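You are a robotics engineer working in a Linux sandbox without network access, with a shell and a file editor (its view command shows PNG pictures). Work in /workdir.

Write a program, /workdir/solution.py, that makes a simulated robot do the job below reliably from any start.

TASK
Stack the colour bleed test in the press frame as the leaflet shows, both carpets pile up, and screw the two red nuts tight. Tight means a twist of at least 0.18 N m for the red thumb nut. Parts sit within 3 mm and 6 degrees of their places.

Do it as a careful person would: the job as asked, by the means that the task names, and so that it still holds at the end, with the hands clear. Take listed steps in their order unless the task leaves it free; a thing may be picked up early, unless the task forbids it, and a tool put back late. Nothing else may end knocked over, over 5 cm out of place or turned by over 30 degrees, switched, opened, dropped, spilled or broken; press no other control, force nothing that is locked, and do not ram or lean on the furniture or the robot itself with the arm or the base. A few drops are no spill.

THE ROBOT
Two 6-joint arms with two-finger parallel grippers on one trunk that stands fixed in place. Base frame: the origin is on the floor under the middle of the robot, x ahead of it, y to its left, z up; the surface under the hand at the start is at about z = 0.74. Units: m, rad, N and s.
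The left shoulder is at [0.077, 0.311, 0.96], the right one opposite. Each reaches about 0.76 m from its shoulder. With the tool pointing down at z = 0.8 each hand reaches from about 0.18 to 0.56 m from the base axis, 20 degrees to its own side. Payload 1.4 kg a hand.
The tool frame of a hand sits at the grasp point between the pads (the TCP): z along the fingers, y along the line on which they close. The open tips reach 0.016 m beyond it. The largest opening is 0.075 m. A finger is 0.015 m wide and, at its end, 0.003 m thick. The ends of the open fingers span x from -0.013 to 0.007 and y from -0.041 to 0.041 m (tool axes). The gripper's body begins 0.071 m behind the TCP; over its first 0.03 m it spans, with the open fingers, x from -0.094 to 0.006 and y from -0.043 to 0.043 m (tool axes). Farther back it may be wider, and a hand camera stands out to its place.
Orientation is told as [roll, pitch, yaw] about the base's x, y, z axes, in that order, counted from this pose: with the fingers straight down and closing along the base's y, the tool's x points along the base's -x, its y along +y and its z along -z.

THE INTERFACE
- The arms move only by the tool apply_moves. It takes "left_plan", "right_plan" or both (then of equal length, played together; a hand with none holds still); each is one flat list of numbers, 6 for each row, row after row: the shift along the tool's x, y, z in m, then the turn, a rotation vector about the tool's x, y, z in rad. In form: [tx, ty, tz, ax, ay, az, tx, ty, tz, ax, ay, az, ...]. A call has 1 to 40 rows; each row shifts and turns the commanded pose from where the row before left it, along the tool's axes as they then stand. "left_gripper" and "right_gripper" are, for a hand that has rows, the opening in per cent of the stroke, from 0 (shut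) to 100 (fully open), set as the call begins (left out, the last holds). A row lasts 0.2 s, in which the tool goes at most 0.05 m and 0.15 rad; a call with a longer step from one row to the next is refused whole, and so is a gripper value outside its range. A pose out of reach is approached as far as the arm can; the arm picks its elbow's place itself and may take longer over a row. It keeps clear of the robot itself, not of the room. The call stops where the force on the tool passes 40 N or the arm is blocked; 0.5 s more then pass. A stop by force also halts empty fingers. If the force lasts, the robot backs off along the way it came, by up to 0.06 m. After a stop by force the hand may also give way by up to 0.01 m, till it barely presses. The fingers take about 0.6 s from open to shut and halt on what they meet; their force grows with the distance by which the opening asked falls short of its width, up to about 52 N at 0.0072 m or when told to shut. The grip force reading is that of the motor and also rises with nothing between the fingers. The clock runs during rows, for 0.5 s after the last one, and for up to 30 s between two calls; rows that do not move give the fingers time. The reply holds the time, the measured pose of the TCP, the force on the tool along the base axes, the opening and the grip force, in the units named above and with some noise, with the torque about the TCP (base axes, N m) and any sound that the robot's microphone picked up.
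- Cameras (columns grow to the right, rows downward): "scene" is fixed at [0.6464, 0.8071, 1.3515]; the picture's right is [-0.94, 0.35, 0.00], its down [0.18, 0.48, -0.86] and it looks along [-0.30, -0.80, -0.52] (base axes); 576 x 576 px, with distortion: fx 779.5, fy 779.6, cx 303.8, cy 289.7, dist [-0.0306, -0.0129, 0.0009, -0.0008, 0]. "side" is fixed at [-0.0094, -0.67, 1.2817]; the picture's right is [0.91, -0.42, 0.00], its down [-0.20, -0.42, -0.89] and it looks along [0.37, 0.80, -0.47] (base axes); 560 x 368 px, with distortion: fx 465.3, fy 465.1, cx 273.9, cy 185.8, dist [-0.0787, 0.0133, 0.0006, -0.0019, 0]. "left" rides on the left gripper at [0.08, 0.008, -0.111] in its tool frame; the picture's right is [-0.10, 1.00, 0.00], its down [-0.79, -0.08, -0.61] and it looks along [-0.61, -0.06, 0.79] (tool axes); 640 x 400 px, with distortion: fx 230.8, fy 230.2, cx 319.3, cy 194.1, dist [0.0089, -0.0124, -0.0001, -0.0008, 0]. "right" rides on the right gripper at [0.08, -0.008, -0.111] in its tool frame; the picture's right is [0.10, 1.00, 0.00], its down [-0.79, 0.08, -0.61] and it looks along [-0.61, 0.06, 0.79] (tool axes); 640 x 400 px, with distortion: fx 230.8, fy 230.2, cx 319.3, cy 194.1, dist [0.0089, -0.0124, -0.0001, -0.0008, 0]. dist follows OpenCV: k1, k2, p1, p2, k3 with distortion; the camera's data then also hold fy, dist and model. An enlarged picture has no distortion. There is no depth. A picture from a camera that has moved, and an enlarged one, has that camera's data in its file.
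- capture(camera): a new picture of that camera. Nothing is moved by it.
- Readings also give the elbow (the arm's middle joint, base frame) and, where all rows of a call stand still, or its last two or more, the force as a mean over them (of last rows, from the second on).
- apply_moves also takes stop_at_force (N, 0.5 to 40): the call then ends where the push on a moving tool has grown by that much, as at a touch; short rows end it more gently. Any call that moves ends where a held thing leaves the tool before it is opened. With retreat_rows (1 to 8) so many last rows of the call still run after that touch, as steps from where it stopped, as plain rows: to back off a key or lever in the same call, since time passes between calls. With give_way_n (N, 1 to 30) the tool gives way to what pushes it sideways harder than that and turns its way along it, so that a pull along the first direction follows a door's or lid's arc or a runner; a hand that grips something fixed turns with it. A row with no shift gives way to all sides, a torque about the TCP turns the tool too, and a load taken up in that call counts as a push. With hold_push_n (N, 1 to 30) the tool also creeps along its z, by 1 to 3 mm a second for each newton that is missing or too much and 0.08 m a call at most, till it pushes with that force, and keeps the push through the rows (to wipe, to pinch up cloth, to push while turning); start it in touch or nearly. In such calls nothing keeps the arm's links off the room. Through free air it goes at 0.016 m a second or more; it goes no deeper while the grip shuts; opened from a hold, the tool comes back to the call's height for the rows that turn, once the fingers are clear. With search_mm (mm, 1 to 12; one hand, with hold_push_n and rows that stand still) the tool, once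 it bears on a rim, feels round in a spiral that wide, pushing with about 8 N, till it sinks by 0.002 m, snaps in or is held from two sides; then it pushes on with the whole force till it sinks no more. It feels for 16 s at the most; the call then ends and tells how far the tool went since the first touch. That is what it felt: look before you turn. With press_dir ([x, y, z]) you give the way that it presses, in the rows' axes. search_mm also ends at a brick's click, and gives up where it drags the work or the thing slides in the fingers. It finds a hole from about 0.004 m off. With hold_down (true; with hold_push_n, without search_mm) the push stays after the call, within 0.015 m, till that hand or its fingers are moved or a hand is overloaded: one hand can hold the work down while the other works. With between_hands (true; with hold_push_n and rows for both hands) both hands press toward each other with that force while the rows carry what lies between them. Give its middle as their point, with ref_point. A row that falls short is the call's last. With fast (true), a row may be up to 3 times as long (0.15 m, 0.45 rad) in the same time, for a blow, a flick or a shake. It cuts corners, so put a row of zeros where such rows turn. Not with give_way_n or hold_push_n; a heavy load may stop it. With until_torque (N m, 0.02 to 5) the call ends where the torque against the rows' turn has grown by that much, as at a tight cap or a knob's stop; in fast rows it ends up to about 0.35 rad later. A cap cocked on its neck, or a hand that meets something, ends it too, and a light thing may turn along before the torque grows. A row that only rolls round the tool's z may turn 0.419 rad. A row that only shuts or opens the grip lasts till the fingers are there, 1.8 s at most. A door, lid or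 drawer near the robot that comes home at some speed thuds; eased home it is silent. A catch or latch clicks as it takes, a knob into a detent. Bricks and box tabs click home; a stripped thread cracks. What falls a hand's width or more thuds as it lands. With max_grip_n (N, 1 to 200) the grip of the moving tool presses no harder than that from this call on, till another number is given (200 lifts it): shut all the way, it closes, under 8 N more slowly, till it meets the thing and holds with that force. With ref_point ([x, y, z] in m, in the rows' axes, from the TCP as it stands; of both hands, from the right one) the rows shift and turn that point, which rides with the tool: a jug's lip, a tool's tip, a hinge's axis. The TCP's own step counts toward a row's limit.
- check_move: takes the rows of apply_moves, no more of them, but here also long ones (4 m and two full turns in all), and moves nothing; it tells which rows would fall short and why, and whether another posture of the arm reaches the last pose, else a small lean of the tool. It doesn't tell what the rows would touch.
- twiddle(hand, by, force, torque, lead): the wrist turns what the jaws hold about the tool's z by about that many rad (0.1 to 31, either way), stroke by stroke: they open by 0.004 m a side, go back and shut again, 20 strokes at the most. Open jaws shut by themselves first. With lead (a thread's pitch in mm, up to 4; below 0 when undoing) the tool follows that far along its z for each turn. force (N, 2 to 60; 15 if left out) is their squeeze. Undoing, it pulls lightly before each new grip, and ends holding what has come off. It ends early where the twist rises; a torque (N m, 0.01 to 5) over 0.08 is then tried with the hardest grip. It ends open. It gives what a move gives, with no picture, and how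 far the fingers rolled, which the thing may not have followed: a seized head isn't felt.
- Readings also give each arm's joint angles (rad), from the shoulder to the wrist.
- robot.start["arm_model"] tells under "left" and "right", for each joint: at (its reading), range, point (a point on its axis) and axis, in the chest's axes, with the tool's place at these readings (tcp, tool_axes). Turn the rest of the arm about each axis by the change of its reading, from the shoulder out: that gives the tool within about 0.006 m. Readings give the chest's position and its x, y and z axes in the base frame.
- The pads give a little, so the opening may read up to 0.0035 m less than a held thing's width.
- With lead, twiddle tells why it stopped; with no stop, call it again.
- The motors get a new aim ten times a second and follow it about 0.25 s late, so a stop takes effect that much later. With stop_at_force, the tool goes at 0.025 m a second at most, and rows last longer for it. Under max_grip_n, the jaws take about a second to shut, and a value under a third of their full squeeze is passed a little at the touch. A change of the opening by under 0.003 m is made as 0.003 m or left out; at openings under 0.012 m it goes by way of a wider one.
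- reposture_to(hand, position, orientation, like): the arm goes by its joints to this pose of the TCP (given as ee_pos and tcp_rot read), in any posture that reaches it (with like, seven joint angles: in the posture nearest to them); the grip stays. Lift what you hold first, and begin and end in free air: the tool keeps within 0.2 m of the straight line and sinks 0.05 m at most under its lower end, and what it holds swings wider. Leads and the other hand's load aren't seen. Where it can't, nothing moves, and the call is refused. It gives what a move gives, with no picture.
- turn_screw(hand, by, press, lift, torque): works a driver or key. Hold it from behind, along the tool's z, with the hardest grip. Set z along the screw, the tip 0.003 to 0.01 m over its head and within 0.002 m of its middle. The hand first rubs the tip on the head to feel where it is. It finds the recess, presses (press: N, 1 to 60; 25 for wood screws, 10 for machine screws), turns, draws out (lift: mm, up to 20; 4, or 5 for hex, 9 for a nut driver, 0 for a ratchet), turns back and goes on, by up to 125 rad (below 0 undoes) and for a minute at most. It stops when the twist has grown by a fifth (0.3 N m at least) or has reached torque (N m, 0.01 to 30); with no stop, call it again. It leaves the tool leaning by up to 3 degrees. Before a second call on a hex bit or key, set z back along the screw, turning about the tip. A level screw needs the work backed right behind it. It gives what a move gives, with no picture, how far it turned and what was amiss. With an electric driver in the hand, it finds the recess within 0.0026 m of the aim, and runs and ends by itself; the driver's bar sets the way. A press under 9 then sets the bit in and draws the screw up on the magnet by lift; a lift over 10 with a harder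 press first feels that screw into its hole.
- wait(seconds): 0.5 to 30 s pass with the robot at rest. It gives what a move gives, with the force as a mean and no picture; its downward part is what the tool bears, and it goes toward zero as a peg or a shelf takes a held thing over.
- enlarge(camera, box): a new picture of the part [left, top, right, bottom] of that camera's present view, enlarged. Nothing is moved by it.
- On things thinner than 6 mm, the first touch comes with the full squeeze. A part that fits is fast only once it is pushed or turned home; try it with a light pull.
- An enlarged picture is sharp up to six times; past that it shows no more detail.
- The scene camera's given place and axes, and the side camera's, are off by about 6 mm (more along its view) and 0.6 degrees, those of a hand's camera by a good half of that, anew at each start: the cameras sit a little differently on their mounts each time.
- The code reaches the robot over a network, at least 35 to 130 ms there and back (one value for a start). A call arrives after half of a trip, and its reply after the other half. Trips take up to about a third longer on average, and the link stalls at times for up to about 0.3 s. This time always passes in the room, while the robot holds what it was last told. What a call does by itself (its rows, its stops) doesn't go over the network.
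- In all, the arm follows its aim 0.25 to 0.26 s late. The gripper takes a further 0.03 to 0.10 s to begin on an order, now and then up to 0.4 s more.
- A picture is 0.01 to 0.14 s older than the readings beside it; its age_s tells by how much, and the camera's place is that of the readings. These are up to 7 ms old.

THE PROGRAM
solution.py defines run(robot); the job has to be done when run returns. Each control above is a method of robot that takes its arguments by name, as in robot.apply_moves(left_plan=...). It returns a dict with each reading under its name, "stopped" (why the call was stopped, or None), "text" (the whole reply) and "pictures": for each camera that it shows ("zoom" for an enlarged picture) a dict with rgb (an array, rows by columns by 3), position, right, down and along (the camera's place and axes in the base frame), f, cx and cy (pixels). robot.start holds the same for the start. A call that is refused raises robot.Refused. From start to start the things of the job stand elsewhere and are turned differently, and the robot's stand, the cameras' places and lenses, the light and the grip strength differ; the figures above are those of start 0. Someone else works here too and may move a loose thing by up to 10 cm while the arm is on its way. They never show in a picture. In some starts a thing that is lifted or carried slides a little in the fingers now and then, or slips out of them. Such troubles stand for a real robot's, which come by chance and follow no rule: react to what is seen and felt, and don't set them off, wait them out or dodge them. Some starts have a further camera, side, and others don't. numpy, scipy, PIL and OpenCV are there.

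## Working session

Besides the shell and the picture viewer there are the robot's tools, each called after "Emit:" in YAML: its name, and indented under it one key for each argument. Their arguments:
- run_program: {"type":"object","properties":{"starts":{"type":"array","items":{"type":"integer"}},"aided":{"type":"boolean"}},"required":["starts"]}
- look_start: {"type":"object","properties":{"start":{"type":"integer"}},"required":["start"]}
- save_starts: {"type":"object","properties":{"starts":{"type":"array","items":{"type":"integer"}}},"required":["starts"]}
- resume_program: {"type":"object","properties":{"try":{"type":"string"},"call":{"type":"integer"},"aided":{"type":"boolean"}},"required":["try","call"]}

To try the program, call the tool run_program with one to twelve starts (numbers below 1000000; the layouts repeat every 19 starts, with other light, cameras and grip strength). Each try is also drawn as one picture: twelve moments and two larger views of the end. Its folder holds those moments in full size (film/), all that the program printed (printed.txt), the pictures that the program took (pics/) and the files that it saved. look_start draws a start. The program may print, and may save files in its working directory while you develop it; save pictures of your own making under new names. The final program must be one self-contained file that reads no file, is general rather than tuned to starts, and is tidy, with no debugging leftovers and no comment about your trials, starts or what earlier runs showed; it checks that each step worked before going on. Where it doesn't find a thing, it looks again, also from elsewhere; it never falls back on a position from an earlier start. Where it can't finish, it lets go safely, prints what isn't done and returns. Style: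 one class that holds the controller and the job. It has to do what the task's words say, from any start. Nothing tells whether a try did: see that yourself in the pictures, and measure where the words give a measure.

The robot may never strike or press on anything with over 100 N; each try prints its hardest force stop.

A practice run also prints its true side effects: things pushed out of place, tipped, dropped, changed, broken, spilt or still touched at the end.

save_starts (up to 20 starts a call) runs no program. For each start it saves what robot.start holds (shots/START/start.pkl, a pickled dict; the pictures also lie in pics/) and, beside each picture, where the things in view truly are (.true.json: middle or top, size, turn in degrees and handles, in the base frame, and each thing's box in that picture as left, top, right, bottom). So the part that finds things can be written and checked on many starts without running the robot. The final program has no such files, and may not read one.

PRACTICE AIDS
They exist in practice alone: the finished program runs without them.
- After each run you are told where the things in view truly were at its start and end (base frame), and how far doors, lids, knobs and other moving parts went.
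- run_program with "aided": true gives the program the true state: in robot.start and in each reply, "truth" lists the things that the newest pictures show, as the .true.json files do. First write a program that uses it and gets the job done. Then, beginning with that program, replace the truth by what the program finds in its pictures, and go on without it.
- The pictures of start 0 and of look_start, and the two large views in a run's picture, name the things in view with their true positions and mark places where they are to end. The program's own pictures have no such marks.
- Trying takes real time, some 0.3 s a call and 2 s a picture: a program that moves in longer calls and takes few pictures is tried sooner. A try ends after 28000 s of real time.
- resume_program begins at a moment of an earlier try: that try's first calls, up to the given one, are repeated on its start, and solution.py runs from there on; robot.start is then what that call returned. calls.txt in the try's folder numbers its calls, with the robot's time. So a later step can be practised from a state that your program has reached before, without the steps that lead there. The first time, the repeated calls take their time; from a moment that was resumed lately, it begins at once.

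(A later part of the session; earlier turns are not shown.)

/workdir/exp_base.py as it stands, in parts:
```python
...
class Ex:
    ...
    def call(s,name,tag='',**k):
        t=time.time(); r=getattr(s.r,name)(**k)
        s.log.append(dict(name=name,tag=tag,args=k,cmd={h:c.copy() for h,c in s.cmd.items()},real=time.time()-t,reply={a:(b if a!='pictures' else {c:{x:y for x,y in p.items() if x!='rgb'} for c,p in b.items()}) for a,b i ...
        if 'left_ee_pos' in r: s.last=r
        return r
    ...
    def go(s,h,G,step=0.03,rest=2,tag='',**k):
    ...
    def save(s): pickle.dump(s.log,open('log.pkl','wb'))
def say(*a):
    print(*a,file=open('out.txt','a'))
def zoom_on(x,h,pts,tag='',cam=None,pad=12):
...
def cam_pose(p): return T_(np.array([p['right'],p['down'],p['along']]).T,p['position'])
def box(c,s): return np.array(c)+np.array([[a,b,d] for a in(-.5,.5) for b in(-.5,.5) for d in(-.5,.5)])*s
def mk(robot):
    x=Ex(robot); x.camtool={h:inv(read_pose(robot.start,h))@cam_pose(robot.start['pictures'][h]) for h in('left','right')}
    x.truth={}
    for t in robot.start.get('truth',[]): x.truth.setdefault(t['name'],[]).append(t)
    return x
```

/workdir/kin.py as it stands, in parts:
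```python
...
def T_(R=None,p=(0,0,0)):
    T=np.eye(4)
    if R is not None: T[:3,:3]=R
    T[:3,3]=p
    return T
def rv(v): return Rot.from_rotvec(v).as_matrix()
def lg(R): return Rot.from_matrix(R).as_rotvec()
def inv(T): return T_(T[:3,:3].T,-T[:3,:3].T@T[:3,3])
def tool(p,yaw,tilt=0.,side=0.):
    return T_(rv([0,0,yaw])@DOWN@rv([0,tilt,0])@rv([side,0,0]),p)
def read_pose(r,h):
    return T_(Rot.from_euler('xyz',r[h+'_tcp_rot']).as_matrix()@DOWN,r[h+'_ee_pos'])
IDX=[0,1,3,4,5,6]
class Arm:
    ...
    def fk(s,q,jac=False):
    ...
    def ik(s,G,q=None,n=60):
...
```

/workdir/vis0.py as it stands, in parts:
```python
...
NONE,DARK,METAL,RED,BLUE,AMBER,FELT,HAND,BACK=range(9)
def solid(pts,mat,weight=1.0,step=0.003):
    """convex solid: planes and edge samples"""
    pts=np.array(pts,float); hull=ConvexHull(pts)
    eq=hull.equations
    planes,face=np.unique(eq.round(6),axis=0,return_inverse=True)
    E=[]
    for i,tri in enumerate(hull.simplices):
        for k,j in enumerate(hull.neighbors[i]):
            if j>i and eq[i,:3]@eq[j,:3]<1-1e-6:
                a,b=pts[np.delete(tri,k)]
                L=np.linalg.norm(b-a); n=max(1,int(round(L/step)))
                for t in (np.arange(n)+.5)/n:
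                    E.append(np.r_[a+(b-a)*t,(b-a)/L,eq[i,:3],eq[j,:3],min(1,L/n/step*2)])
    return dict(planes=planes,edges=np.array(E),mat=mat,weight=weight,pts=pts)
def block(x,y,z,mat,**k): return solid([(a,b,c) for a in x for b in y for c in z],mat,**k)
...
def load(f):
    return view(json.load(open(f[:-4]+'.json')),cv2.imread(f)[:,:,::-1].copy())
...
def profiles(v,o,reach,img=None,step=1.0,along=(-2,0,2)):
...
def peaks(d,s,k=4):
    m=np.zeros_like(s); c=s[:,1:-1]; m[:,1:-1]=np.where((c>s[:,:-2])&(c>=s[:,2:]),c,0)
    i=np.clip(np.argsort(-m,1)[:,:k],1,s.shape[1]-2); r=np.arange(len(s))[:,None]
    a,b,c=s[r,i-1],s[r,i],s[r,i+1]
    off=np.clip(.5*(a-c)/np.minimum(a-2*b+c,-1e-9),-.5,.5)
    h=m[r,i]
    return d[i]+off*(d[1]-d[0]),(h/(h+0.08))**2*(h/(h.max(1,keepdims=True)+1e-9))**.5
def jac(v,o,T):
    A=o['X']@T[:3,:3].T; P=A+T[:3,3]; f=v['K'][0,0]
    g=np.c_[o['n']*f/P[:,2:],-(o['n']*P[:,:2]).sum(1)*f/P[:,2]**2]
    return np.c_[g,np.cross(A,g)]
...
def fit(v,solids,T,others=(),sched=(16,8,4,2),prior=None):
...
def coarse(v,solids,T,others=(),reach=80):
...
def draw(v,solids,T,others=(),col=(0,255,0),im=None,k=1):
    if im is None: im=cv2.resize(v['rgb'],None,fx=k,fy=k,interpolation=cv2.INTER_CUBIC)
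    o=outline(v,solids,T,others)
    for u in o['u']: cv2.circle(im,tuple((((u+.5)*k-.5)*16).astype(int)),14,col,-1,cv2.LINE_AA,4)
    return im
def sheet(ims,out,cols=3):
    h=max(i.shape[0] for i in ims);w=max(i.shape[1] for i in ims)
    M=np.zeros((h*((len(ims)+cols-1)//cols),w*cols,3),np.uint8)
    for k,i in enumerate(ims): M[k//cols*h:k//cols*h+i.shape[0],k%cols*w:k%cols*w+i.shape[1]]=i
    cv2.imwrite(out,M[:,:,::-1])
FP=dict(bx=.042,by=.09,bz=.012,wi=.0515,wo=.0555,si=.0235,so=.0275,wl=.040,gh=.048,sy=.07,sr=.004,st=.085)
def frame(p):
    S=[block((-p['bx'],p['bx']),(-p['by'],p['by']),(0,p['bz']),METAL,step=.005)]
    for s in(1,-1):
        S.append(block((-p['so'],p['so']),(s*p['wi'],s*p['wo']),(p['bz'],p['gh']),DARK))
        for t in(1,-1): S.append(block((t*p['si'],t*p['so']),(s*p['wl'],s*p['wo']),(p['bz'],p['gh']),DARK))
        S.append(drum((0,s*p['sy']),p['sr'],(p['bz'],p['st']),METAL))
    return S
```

View /workdir/view/a.png

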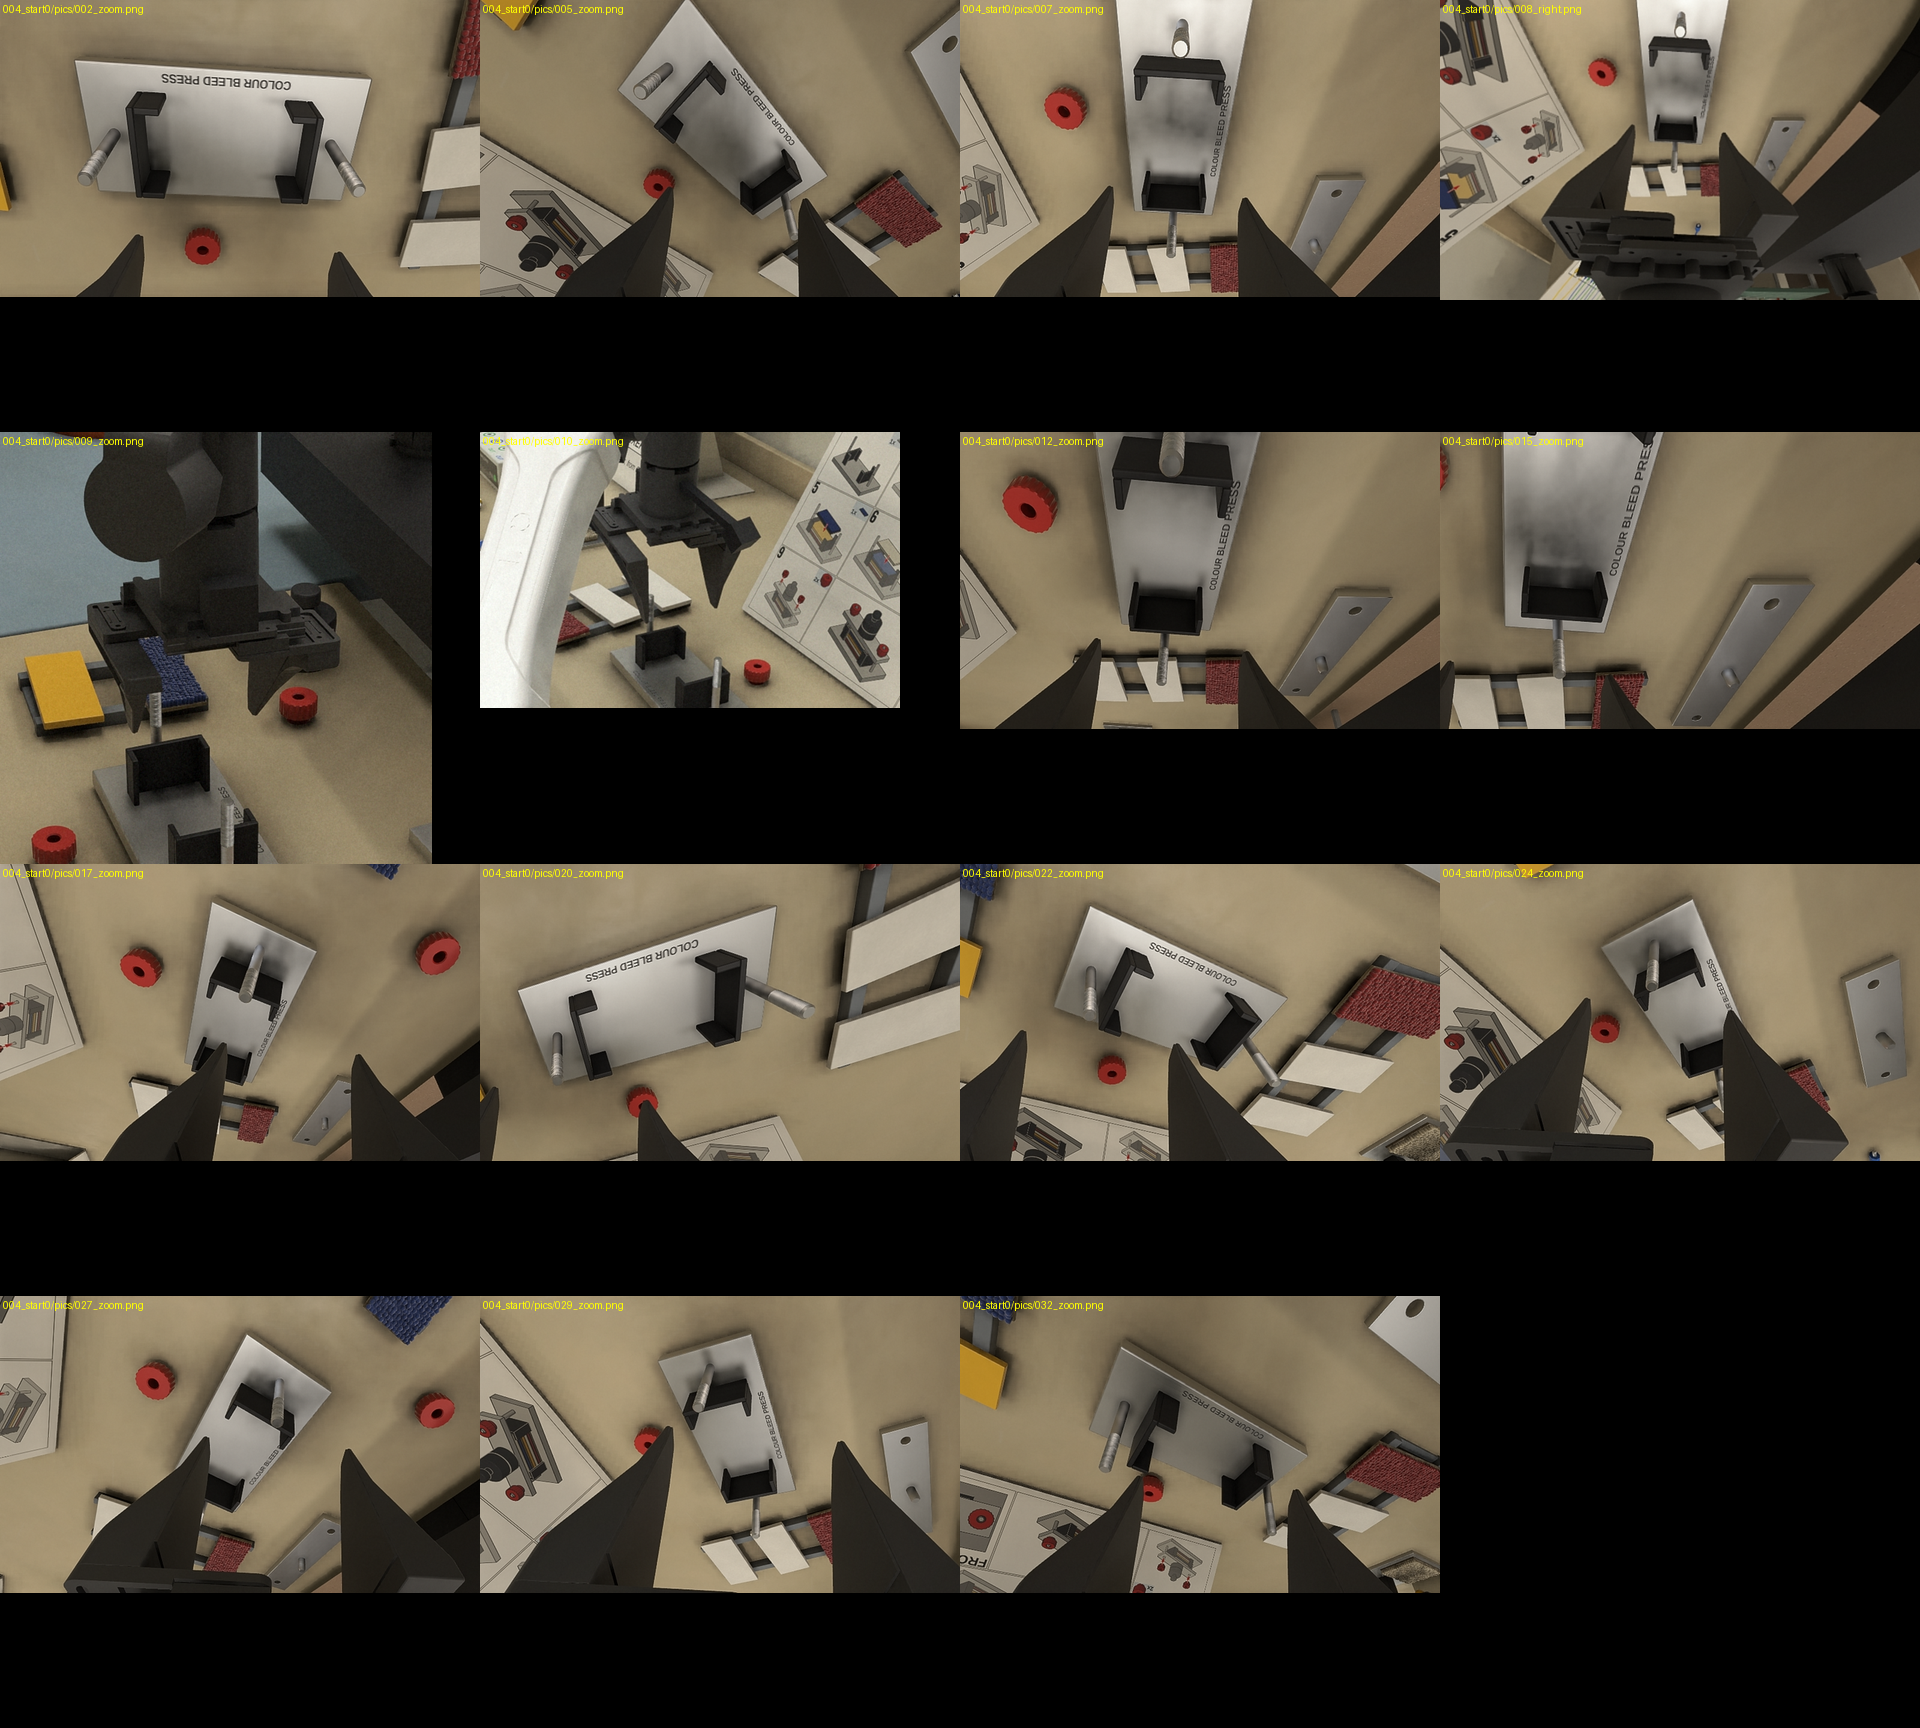

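```bash
cd /workdir; cat >> vis0.py <<'EOF'
def shots(d):
    log=pickle.load(open(d+'/log.pkl','rb')); fs=[f for f in sorted(glob.glob(d+'/pics/*.png')) if '/000_' not in f]; out=[]; last=None
    for l in log:
        if 'left_ee_pos' in l['reply']: last=l['reply']
        if l['reply'].get('pictures'): out.append((fs[len(out)],l,last))
    return out
EOF
cat > t1.py <<'EOF'
from vis0 import *
d='runs/004_start0'
S=frame(FP);F=T_(None,[.385,.025,.74]);ims=[]
for f,l,r in shots(d):
    if l['tag']!='frame':continue
    v=load(f);T0=inv(v['C'])@F
    T1=coarse(v,S,T0);T,sc,o=fit(v,S,T1)
    C=F@inv(T)
    print(f[-12:-9],l['args']['camera'],round(sc,2),((C[:3,3]-v['C'][:3,3])*1e3).round(1),np.degrees(lg(C[:3,:3]@v['C'][:3,:3].T)).round(1))
    im=draw(v,S,T0,col=(255,0,255));ims.append(draw(v,S,T,im=im))
sheet(ims[:3]+ims[12:13],'view/a.png',2)
EOF
time python3 t1.py
```

```text
002 right 0.48 [9.6 5.7 1.1] [ 1.5  3.3 -2.5]
005 right 0.7 [-7.7  1.2 -4.6] [ 1.1  0.2 -2.4]
007 right 0.73 [-9.2 -2.8 -3. ] [ 0.4 -0.9 -2.2]
012 right 0.76 [-9.3 -1.8 -1.8] [ 0.2 -0.5 -1.7]
015 right 0.77 [-9.7 -6.9 -3.2] [ 1.5 -1.  -1.9]
017 right 0.68 [-8.9 -2.6  1.6] [-0.  -1.3 -1.9]
020 right 0.54 [-3.8  5.6 -1.5] [ 1.8 -0.3 -2. ]
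022 right 0.65 [-8.1  3.  -3.1] [ 1.2 -0.5 -2.3]
024 right 0.56 [-13.    1.9  -1.8] [ 0.1 -1.3 -2.7]
027 right 0.56 [-5.9 -3.5  2.6] [-0.1 -1.4 -1.9]
029 right 0.66 [-10.4   1.5  -0.1] [ 0.5 -0.5 -2.1]
032 right 0.64 [-10.8   4.5  -3. ] [ 1.5 -0.1 -2.1]
036 left 0.52 [10.4 14.3  0.8] [ 3.   3.1 -5.9]
038 left 0.75 [20.   9.4  3.1] [ 3.7  2.3 -5.9]
041 left 0.75 [22.9 -0.3  1.1] [ 3.8  0.8 -5.8]
046 left 0.73 [21.6 -1.4  1.5] [ 4.4 -0.3 -5.7]
048 left 0.69 [20.5 -0.9  0.7] [ 3.8 -0.5 -5.8]
051 left 0.68 [22.5 -7.9  0.1] [ 3.5  0.9 -6.1]
053 left 0.6 [ 1.8 11.1  0.2] [ 2.7  3.2 -6.1]
056 left 0.66 [15.4 11.7  6.2] [ 3.8  3.5 -5.8]
058 left 0.69 [20.2  4.   5.9] [ 4.1  2.  -5.7]
061 left 0.53 [ 20.3 -10.2   4.2] [ 4.1  0.8 -6. ]
063 left 0.76 [21.2  1.   4.4] [ 3.7  1.7 -6.1]
066 left 0.61 [19.3 19.5  1.5] [ 3.6  2.6 -6. ]
real	0m18.411s
user	0m18.964s
sys	0m1.188s
```

View /workdir/view/a.png

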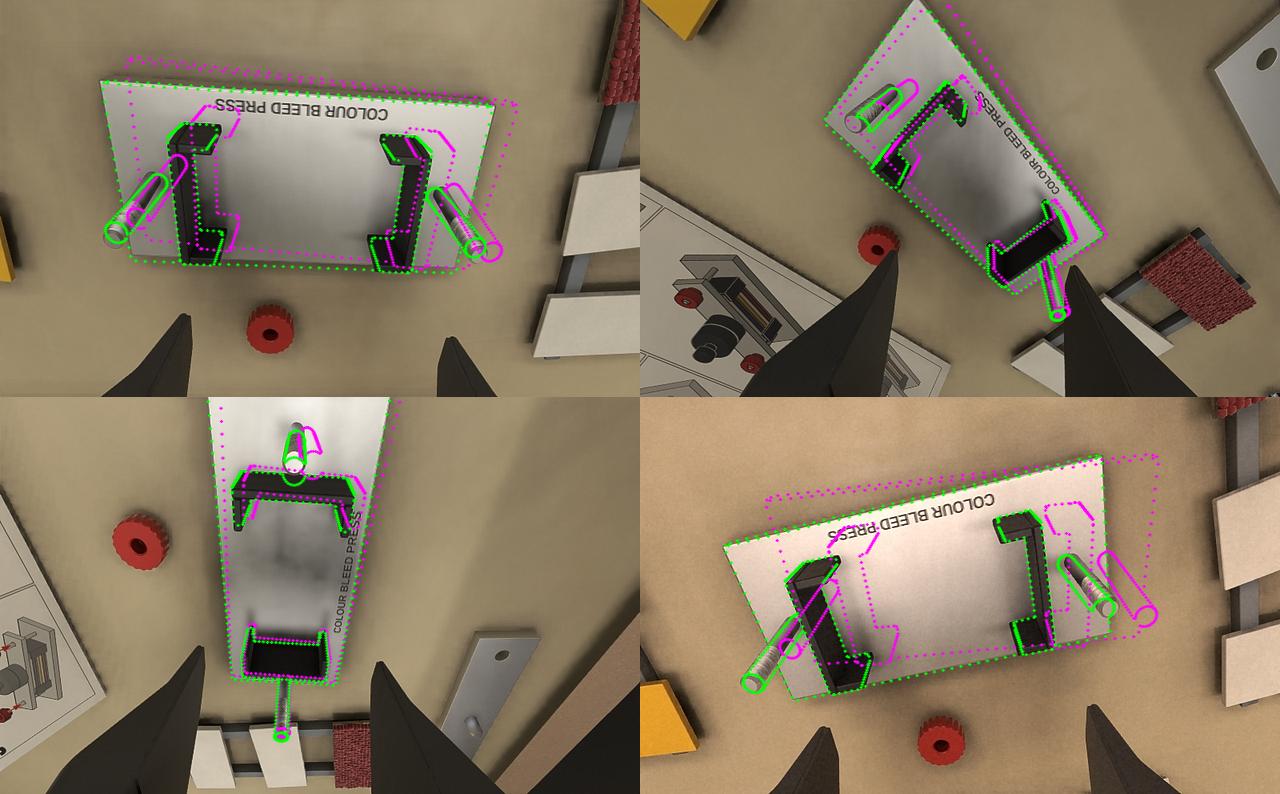

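```bash
cd /workdir; cat >> vis0.py <<'EOF'
from scipy.spatial import cKDTree
def dims(views,Ts,make,p,free,others=lambda i:(),its=5,sched=(6,3,2),prior=None,side=True):
    p=dict(p)
    for it in range(its):
        S=make(p); dS=[]
        for k in free:
            S2=make({**p,k:p[k]+1e-5}); D=[]
            for a,b in zip(S,S2):
                j=cKDTree(b['edges'][:,:3]).query(a['edges'][:,:3])[1]; D.append((b['edges'][j,:3]-a['edges'][:,:3])/1e-5)
            dS.append(D)
        A=np.eye(len(free))*1e5;b=np.zeros(len(free));sc=[]
        for i,v in enumerate(views):
            Ts[i],s,o=fit(v,S,Ts[i],others(i),sched if it<its-2 else sched[1:],prior); sc.append(s)
            J=jac(v,o,Ts[i]); g=J[:,:3]@Ts[i][:3,:3]
            Jp=np.array([(g*np.clip(np.array([D[a][e] for a,e in o['I']]),-3,3)).sum(1) for D in dS]).T
            if it<its-2:
                d,s_=profiles(v,o,10);c,h=peaks(d,s_);pp=h*np.exp(-.5*(c/(5-it))**2);w=o['w']*pp.sum(1)/(pp.sum(1)+.1);res=(pp*c).sum(1)/(pp.sum(1)+1e-12)
            else: w=o['ww'];res=o['res']
            Jw=J*w[:,None]; Q=Jp-J@np.linalg.solve(Jw.T@J+(0 if prior is None else prior),Jw.T@Jp)
            A+=(Q*w[:,None]).T@Q; b+=(Q*w[:,None]).T@res
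        x=np.linalg.solve(A,b)
        for k,d in zip(free,x): p[k]+=d
        print(round(np.mean(sc),3),{k:round(float(p[k])*1e3,2) for k in free})
    return p
EOF
cat > t2.py <<'EOF'
from vis0 import *
d='runs/004_start0'
S=frame(FP);F=T_(None,[.385,.025,.74]);V=[];Ts=[];meta=[]
for f,l,r in shots(d):
    if l['tag']!='frame':continue
    v=load(f);T0=inv(v['C'])@F
    V.append(v);Ts.append(fit(v,S,coarse(v,S,T0))[0]);meta.append((l['args']['camera'],r))
p=dict(FP,gh=.046,sy=.072,st=.083)
p=dims(V,Ts,frame,p,['bz','wi','wo','si','so','wl','gh','sy','sr','st'],its=8)
pickle.dump((p,[(h,r,F@inv(T),v['C']) for (h,r),T,v in zip(meta,Ts,V)]),open('cal0.pkl','wb'))
S=frame(p)
sheet([draw(V[i],S,Ts[i],k=2)[y:y+500,x:x+900] for i,x,y in((0,150,120),(2,200,0),(6,0,100),(16,100,0))],'view/a.png',2)
EOF
time python3 t2.py
```

```text
0.665 {'bz': 6.83, 'wi': 51.75, 'wo': 55.57, 'si': 23.5, 'so': 27.35, 'wl': 38.06, 'gh': 42.64, 'sy': 72.7, 'sr': 3.49, 'st': 78.33}
0.741 {'bz': 2.71, 'wi': 51.84, 'wo': 55.6, 'si': 23.56, 'so': 27.3, 'wl': 37.83, 'gh': 38.94, 'sy': 72.93, 'sr': 3.37, 'st': 74.4}
0.772 {'bz': 0.72, 'wi': 51.88, 'wo': 55.59, 'si': 23.58, 'so': 27.27, 'wl': 37.84, 'gh': 37.08, 'sy': 72.98, 'sr': 3.43, 'st': 72.36}
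0.78 {'bz': 0.46, 'wi': 51.93, 'wo': 55.56, 'si': 23.63, 'so': 27.23, 'wl': 37.87, 'gh': 36.92, 'sy': 73.0, 'sr': 3.54, 'st': 71.91}
0.784 {'bz': 0.62, 'wi': 51.95, 'wo': 55.53, 'si': 23.65, 'so': 27.2, 'wl': 37.86, 'gh': 37.15, 'sy': 73.0, 'sr': 3.65, 'st': 71.96}/workdir/vis0.py:168: RuntimeWarning: divide by zero encountered in divide
  d,s_=profiles(v,o,10);c,h=peaks(d,s_);pp=h*np.exp(-.5*(c/(5-it))**2);w=o['w']*pp.sum(1)/(pp.sum(1)+.1);res=(pp*c).sum(1)/(pp.sum(1)+1e-12)
Traceback (most recent call last):
  File "/workdir/t2.py", line 9, in <module>
    p=dims(V,Ts,frame,p,['bz','wi','wo','si','so','wl','gh','sy','sr','st'],its=8)
  File "/workdir/vis0.py", line 170, in dims
    Jw=J*w[:,None]; Q=Jp-J@np.linalg.solve(Jw.T@J+(0 if prior is None else prior),Jw.T@Jp)
                           ~~~~~~~~~~~~~~~^^^^^^^^^^^^^^^^^^^^^^^^^^^^^^^^^^^^^^^^^^^^^^^^
numpy.linalg.LinAlgError: Singular matrix

real	0m25.928s
user	0m25.027s
sys	0m1.066s
```

View /workdir/view/a.png

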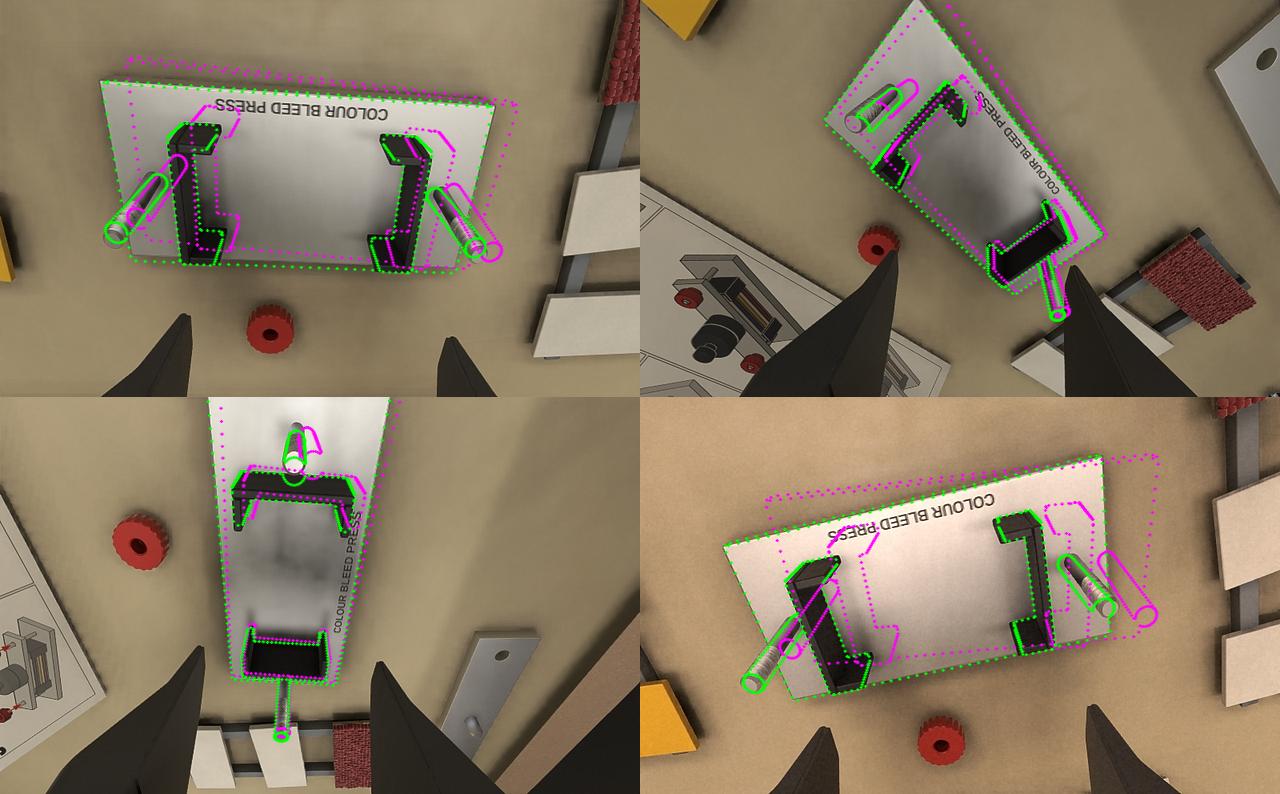

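```bash
cd /workdir; python3 - <<'EOF'
s=open('vis0.py').read()
s=s.replace("def solid(pts,mat,weight=1.0,step=0.003):","def solid(pts,mat,weight=1.0,step=0.003,top=False):")
s=s.replace("    return dict(planes=planes,edges=np.array(E),","    E=np.array(E)\n    if top: E=E[E[:,2]>pts[:,2].max()-1e-6]\n    return dict(planes=planes,edges=E,")
s=s.replace("METAL,step=.005)]","METAL,step=.005,top=True)]").replace("(c/(5-it))","(c/max(1.5,5-it))")
s=s.replace("FP=dict(bx=.042,by=.09,bz=.012,wi=.0515,wo=.0555,si=.0235,so=.0275,wl=.040,gh=.048,sy=.07,sr=.004,st=.085)","FP=dict(bx=.042,by=.09,bz=.012,wi=.052,wo=.0555,si=.0237,so=.0272,wl=.038,gh=.0485,sy=.073,sr=.0038,st=.084)")
open('vis0.py','w').write(s)
s=open('t2.py').read()
s=s.replace("p=dict(FP,gh=.046,sy=.072,st=.083)","p=FP").replace("['bz','wi'","['bx','wi'")
open('t2.py','w').write(s)
EOF
rm view/a.png; time python3 t2.py
```

```text
0.777 {'bx': 41.55, 'wi': 51.73, 'wo': 55.39, 'si': 23.46, 'so': 27.12, 'wl': 37.67, 'gh': 48.05, 'sy': 72.89, 'sr': 3.41, 'st': 83.4}
0.779 {'bx': 41.5, 'wi': 51.74, 'wo': 55.42, 'si': 23.44, 'so': 27.12, 'wl': 37.7, 'gh': 47.99, 'sy': 72.9, 'sr': 3.33, 'st': 83.35}
0.775 {'bx': 41.56, 'wi': 51.78, 'wo': 55.45, 'si': 23.47, 'so': 27.13, 'wl': 37.75, 'gh': 48.07, 'sy': 72.9, 'sr': 3.4, 'st': 83.3}
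0.778 {'bx': 41.6, 'wi': 51.85, 'wo': 55.44, 'si': 23.52, 'so': 27.12, 'wl': 37.79, 'gh': 48.17, 'sy': 72.87, 'sr': 3.51, 'st': 83.11}
0.783 {'bx': 41.61, 'wi': 51.87, 'wo': 55.43, 'si': 23.54, 'so': 27.1, 'wl': 37.79, 'gh': 48.21, 'sy': 72.85, 'sr': 3.6, 'st': 82.96}
0.785 {'bx': 41.61, 'wi': 51.86, 'wo': 55.42, 'si': 23.55, 'so': 27.1, 'wl': 37.78, 'gh': 48.21, 'sy': 72.84, 'sr': 3.66, 'st': 82.8}
0.787 {'bx': 41.61, 'wi': 51.87, 'wo': 55.41, 'si': 23.53, 'so': 27.09, 'wl': 37.79, 'gh': 48.24, 'sy': 72.79, 'sr': 3.79, 'st': 82.53}
0.791 {'bx': 41.6, 'wi': 51.86, 'wo': 55.4, 'si': 23.5, 'so': 27.09, 'wl': 37.79, 'gh': 48.28, 'sy': 72.78, 'sr': 3.86, 'st': 82.36}
real	0m30.996s
user	0m29.301s
sys	0m1.261s
```

View /workdir/view/a.png

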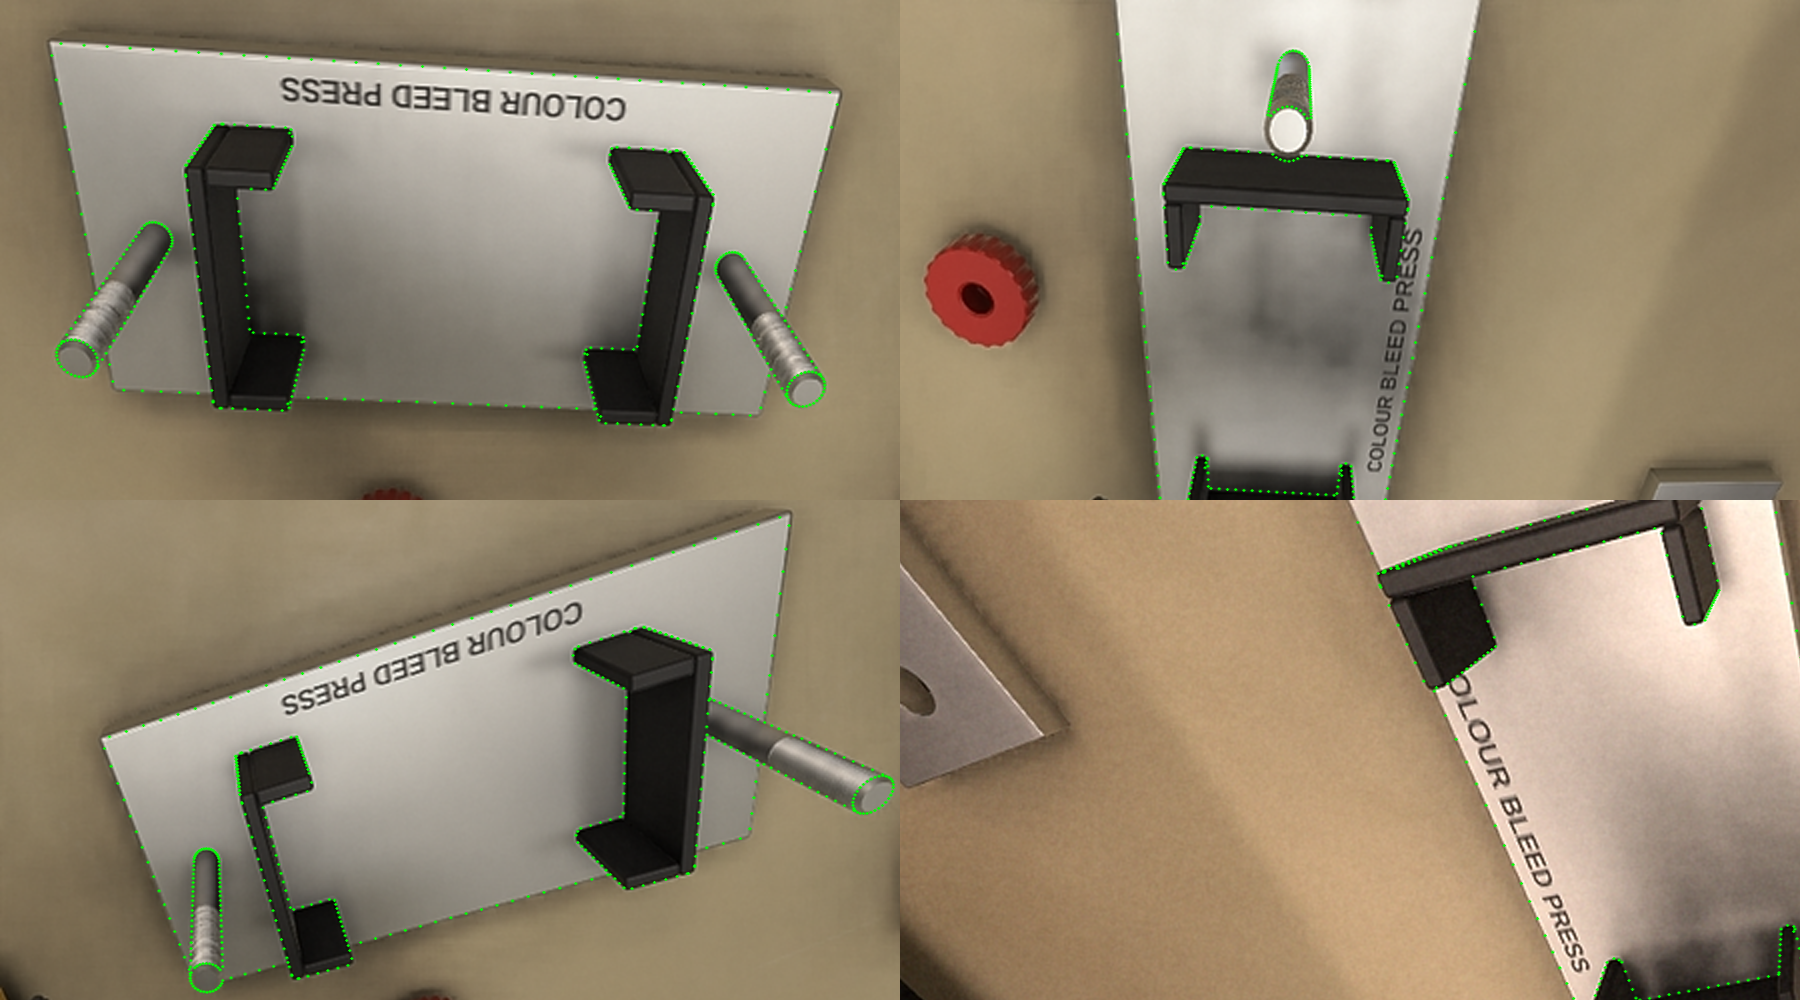

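```bash
cd /workdir; cat > t3.py <<'EOF'
from vis0 import *
from scipy.optimize import least_squares
st=pickle.load(open('shots/0/start.pkl','rb'))
p,D=pickle.load(open('cal0.pkl','rb'))
F=np.array([.385,.025,.77])
for h in('right','left'):
    a=Arm(st,h); data=[d for d in D if d[0]==h]
    X=inv(read_pose(data[0][1],h))@data[0][3]
    Q=[a.ik(d[3]@inv(X),np.array(d[1][h+'_joint angles'])[IDX])[0] for d in data]
    for name,use in(('offs',[1,0,0,0]),('offs+cam',[1,1,0,0]),('offs+cam+grav',[1,1,1,0]),('offs+cam+grav+base',[1,1,1,1])):
        sig=np.r_[[.05]*6,np.array([.003]*3+[.006]*3)*use[1],np.array([.05]*3)*use[2],np.array([.001,.001,.003,.002,.002,.002,.006])*use[3]]+1e-9
        def res(z):
            x=z*sig;out=[]
            for d,q in zip(data,Q):
                T,J,A,P=a.fk(q,True)
                g=np.zeros(6)
                for j in(1,2,3): g[j]=A[j]@np.cross(P[5]-P[j],[0,0,-1])*x[11+j]
                C=a.fk(q+x[:6]+g)@X@T_(rv(x[9:12]),x[6:9])
                M=d[2].copy(); M[:3,3]=(M[:3,3]-F)*(1+x[21])+F; M=T_(rv(x[18:21]),F+x[15:18])@T_(None,-F)@M
                E=C@inv(M); out.append(np.r_[(E[:3,:3]@F+E[:3,3]-F)/.0005,lg(E[:3,:3])/.003])
            return np.r_[np.ravel(out),z]
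        s=least_squares(res,np.zeros(len(sig))); r=s.fun[:6*len(Q)].reshape(-1,6)
        print(h,name,'rms mm',(r[:,:3].std(0)*.5).round(2),'deg',np.degrees(r[:,3:].std(0)*.003).round(2)); print('  ',(s.x*sig*1e3).round(1))
    print(np.c_[r[:,:3]*.5,np.degrees(r[:,3:]*.003),Q].round(2))
EOF
python3 t3.py
```

```text
right offs rms mm [3.04 2.98 1.89] deg [0.34 0.27 0.16]
   [  4.3 -30.3  60.  -50.7  -4.6  41.1   0.   -0.   -0.    0.    0.   -0.    0.    0.    0.   -0.    0.   -0.    0.    0.   -0.    0. ]
right offs+cam rms mm [0.74 1.37 1.49] deg [0.36 0.23 0.16]
   [  5.2 -22.4  33.5 -38.4  -4.9  41.5   1.7  -6.5  -1.6   1.3  -0.9  -0.9  -0.    0.   -0.   -0.   -0.   -0.   -0.    0.   -0.    0. ]
right offs+cam+grav rms mm [0.8  1.18 0.5 ] deg [0.3  0.19 0.15]
   [  5.3 -83.8  38.9 -41.7  -3.8  41.3   1.   -7.4   1.7   6.2   1.5   1.3 105.1  29.1  65.7   0.    0.   -0.   -0.    0.   -0.    0. ]
right offs+cam+grav+base rms mm [0.56 0.76 0.38] deg [0.22 0.13 0.14]
   [ -0.1 -45.3  16.3 -35.7  -8.3  34.3   0.8  -3.5  -1.7   8.    2.6   2.2  62.4  16.7  58.3   3.8   1.6   3.2   1.4   5.9   2.8  -1.1]
[[-0.08  0.48 -0.02 -0.07  0.13  0.19  0.72  1.    0.65  1.49  1.57  0.72]
 [ 0.3   0.89  0.72 -0.09  0.15  0.18  0.78  1.07  0.65  1.42  1.57  0.  ]
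 [-0.39  0.72  0.54 -0.43  0.11  0.18  0.83  0.9   1.01  1.18  1.51 -0.74]
 [ 0.17 -0.24 -0.03  0.2   0.08 -0.15  0.77  0.69  1.38  0.83  1.33 -0.77]
 [-0.04  0.13 -0.27 -0.2   0.21 -0.11  0.83  1.09  0.59  1.33  1.45 -0.73]
 [ 0.42 -0.21 -0.51  0.44  0.07 -0.05  0.75  0.51  1.61  0.95  1.42 -1.16]
 [ 0.4  -0.65 -0.43 -0.14  0.05 -0.09  0.58  0.7   1.31  1.13  1.57  0.93]
 [-0.87  0.82 -0.11 -0.04  0.09  0.17  0.63  0.78  1.18  1.18  1.57  0.29]
 [-0.84  0.54  0.32  0.05  0.11  0.25  0.7   0.78  1.18  1.19  1.57 -0.34]
 [ 0.04  0.17  0.37  0.2   0.03 -0.13  0.77  0.64  1.43  1.08  1.57 -1.33]
 [ 1.14 -1.95 -0.4   0.12  0.07 -0.1   0.75  0.55  1.37  1.23  1.57 -0.48]
 [ 0.68 -0.3  -0.08  0.14 -0.35  0.04  0.84  0.46  1.65  0.79  1.65  0.3 ]]
left offs rms mm [3.18 2.01 2.01] deg [0.27 0.26 0.14]
   [ -11.2   56.9  -67.    67.6   26.3 -118.    -0.     0.    -0.     0.     0.    -0.    -0.     0.     0.    -0.     0.     0.     0.     0.    -0.     0. ]
left offs+cam rms mm [1.33 1.35 1.64] deg [0.27 0.2  0.12]
   [  -1.8   48.5  -41.9   39.2   27.  -107.5    4.7    1.3   -4.2   11.7   -5.7   -5.5    0.    -0.     0.     0.     0.    -0.     0.     0.     0.     0. ]
left offs+cam+grav rms mm [1.13 1.16 0.58] deg [0.23 0.28 0.13]
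   [  -2.8   99.8  -68.6   47.8   25.3 -108.5    3.7    0.5   -4.7    8.8   -2.7   -2.5 -107.1   54.4   79.8   -0.     0.     0.     0.    -0.     0.     0. ]
left offs+cam+grav+base rms mm [0.71 0.82 0.44] deg [0.19 0.2  0.12]
   [  -4.5   54.5  -36.    35.3   23.4 -109.6    3.7   -2.4   -2.     7.3   -2.6   -2.4  -60.    71.5   82.6   -4.3    3.5   -2.5   -4.8   -1.5    0.2    1.8]
[[-0.25 -0.09 -0.83 -0.36 -0.08 -0.06  0.64  0.78  1.05  1.3   1.57  0.64]
 [-0.7  -0.39 -0.19 -0.17 -0.17 -0.1   0.71  0.84  1.07  1.23  1.57 -0.07]
 [-0.84 -1.11  0.39  0.06 -0.4  -0.06  0.75  0.72  1.32  1.04  1.51 -0.81]
 [ 0.66  0.55  0.54 -0.28 -0.17  0.07  0.68  0.56  1.58  0.78  1.31 -0.86]
 [-0.52  0.35 -0.13  0.04 -0.21 -0.09  0.76  0.82  1.09  1.1   1.44 -0.8 ]
 [ 1.08  0.09  0.27 -0.14  0.35  0.08  0.65  0.4   1.78  0.91  1.41 -1.27]
 [ 1.03  1.82 -0.41 -0.02  0.2   0.2   0.48  0.6   1.48  1.06  1.57  0.82]
 [-0.9  -0.22  0.24 -0.14 -0.01 -0.13  0.54  0.65  1.4   1.09  1.57  0.2 ]
 [-0.74  0.39  0.11 -0.17 -0.04 -0.13  0.61  0.64  1.42  1.08  1.57 -0.43]
 [-0.41 -0.68 -0.5   0.15 -0.03 -0.1   0.67  0.51  1.64  1.    1.57 -1.42]
 [ 0.68  1.15 -0.26  0.16  0.27  0.22  0.65  0.42  1.57  1.16  1.57 -0.58]
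 [-0.19 -0.99  0.68  0.28  0.09  0.13  0.75  0.33  1.84  0.72  1.63  0.22]]
```

```bash
cd /workdir; cat > e3.py <<'EOF'
def run(robot):
    x=mk(robot); rad=np.radians
    h='right'
    x.go(h,tool([.27,-.12,.93],0),tag='v')
    for g in(100,59,37,0):
        x.go(h,x.cmd[h],rest=5,right_gripper=g,tag=f'g{g}'); say(x.last['right_gripper_width'])
        x.call('enlarge',f'own{g}',camera=h,box=[160,100,480,300])
    x.go(h,x.cmd[h],rest=5,right_gripper=100)
    sc=cam_pose(robot.start['pictures']['scene'])
    yv=-sc[:3,2]; xv=sc[:3,0]; zv=np.cross(xv,yv)
    G=T_(np.array([xv,yv,zv]).T,[.33,-.05,.90]); say(G,x.arm[h].ik(G,x.q(h)))
    x.go(h,G,tag='side'); zoom_on(x,h,box(G[:3,3]-.04*zv,[.1,.1,.12]),'gripper','scene')
    zoom_on(x,h,box(G[:3,3]+.04*yv-.01*zv,[.04,.04,.04]),'gripper','scene')
    G=T_(np.array([-yv,xv,zv]).T,[.33,-.05,.90]); say(G,x.arm[h].ik(G,x.q(h)))
    x.go(h,G,tag='side'); zoom_on(x,h,box(G[:3,3]-.04*zv,[.1,.1,.12]),'gripper','scene')
    def views(h,t,size,poses,name):
        c=np.array(t['centre'])
        for d,z,yaw,tilt in poses:
            G=tool([c[0]+d[0],c[1]+d[1],z],rad(yaw),rad(tilt))
            if x.arm[h].ik(G,x.q(h))[1]>1e-4: say('skip',name,d,z,yaw,tilt); continue
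            x.go(h,G,tag='view'); zoom_on(x,h,box(c,size),name,pad=28)
    T=x.truth
    nut=[t for t in T['red thumb nut'] if t['centre'][0]<.3][0]
    views(h,nut,[.028]*3,[((0,0),.86,60,0),((0,0),.83,60,-25),((0,0),.85,30,-40)],'nut')
    views(h,T['press load'][0],[.05,.05,.062],[((0,0),.87,90,0),((0,0),.85,90,-25),((0,0),.85,110,-40)],'load')
    views(h,T['blue carpet specimen'][0],[.05,.1,.01],[((0,0),.85,90,-10),((0,0),.81,90,-10)],'blue')
    views(h,T['amber divider plate'][0],[.05,.1,.01],[((0,0),.81,90,-10),((0,0),.85,90,-10)],'amber')
    x.go(h,tool([.3,-.35,.95],0),tag='park')
    h='left'
    views(h,T['pressure bar'][0],[.05,.18,.03],[((0,0),.88,-90,0),((0,0),.84,-90,-10),((0,0),.82,-90,-25),((0.03,0),.84,-40,0)],'bar')
    views(h,T['red carpet specimen'][0],[.05,.1,.01],[((0,0),.85,-80,-10),((0,0),.81,-80,-10)],'red')
    views(h,T['white felt pad'][0],[.05,.1,.01],[((0,0),.81,-80,-10),((0,0),.85,-80,-10)],'felt')
    x.save()
EOF
cat kin.py exp_base.py e3.py > solution.py
```

```text
(no output)
```

Emit:
run_program:
  starts: [0]
  aided: true

```text
start 0: the program ran to its end; ended at 60 s after 52 calls; force stops 0; side effects: none; picture: runs/005_start0/film.png
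truly, at the start (base frame, m): red carpet specimen middle [0.31, 0.208, 0.757], turned -81.0 degrees; white felt pad middle [0.385, 0.217, 0.755], turned -80.0 degrees; amber divider plate middle [0.418, -0.179, 0.755], turned -95.0 degrees; blue carpet specimen middle [0.343, -0.175, 0.757], turned -91.0 degrees; white felt pad middle [0.459, 0.227, 0.755], turned -85.0 degrees; pressure bar middle [0.217, 0.152, 0.754], turned -86.0 degrees; press load middle [0.219, -0.186, 0.771], turned -147.0 degrees; red thumb nut middle [0.473, 0.011, 0.75], turned 32.0 degrees; red thumb nut middle [0.258, -0.101, 0.75], turned 90.0 degrees; specimen rest middle [0.38, -0.177, 0.746], turned -93.0 degrees; blue tube plug middle [0.226, 0.453, 0.747], turned 1.0 degrees; blue tube plug middle [0.306, 0.453, 0.747], turned 1.0 degrees; press frame middle [0.385, 0.025, 0.783], turned -90.0 degrees; green tube plug middle [0.266, 0.633, 0.747], turned 1.0 degrees; green tube plug middle [0.186, 0.633, 0.747], turned 1.0 degrees; yellow tube plug middle [0.346, 0.633, 0.747], turned 1.0 degrees
truly, at the end (base frame, m): red carpet specimen middle [0.31, 0.208, 0.757], turned -81.0 degrees; white felt pad middle [0.385, 0.217, 0.755], turned -80.0 degrees; amber divider plate middle [0.418, -0.179, 0.755], turned -95.0 degrees; blue carpet specimen middle [0.343, -0.175, 0.757], turned -91.0 degrees; white felt pad middle [0.459, 0.227, 0.755], turned -85.0 degrees; pressure bar middle [0.217, 0.152, 0.754], turned -86.0 degrees; press load middle [0.219, -0.186, 0.771], turned -147.0 degrees; red thumb nut middle [0.473, 0.011, 0.75], turned 32.0 degrees; red thumb nut middle [0.258, -0.101, 0.75], turned 90.0 degrees; specimen rest middle [0.385, 0.217, 0.746], turned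 -83.0 degrees; press frame middle [0.385, 0.025, 0.783], turned -90.0 degrees; specimen rest middle [0.38, -0.177, 0.746], turned -93.0 degrees; blue tube plug middle [0.306, 0.453, 0.747], turned 1.0 degrees; blue tube plug middle [0.226, 0.453, 0.747], turned 1.0 degrees; leaflet middle [0.649, -0.053, 0.873], turned -87.0 degrees; yellow tube plug middle [0.346, 0.633, 0.747], turned 1.0 degrees
```

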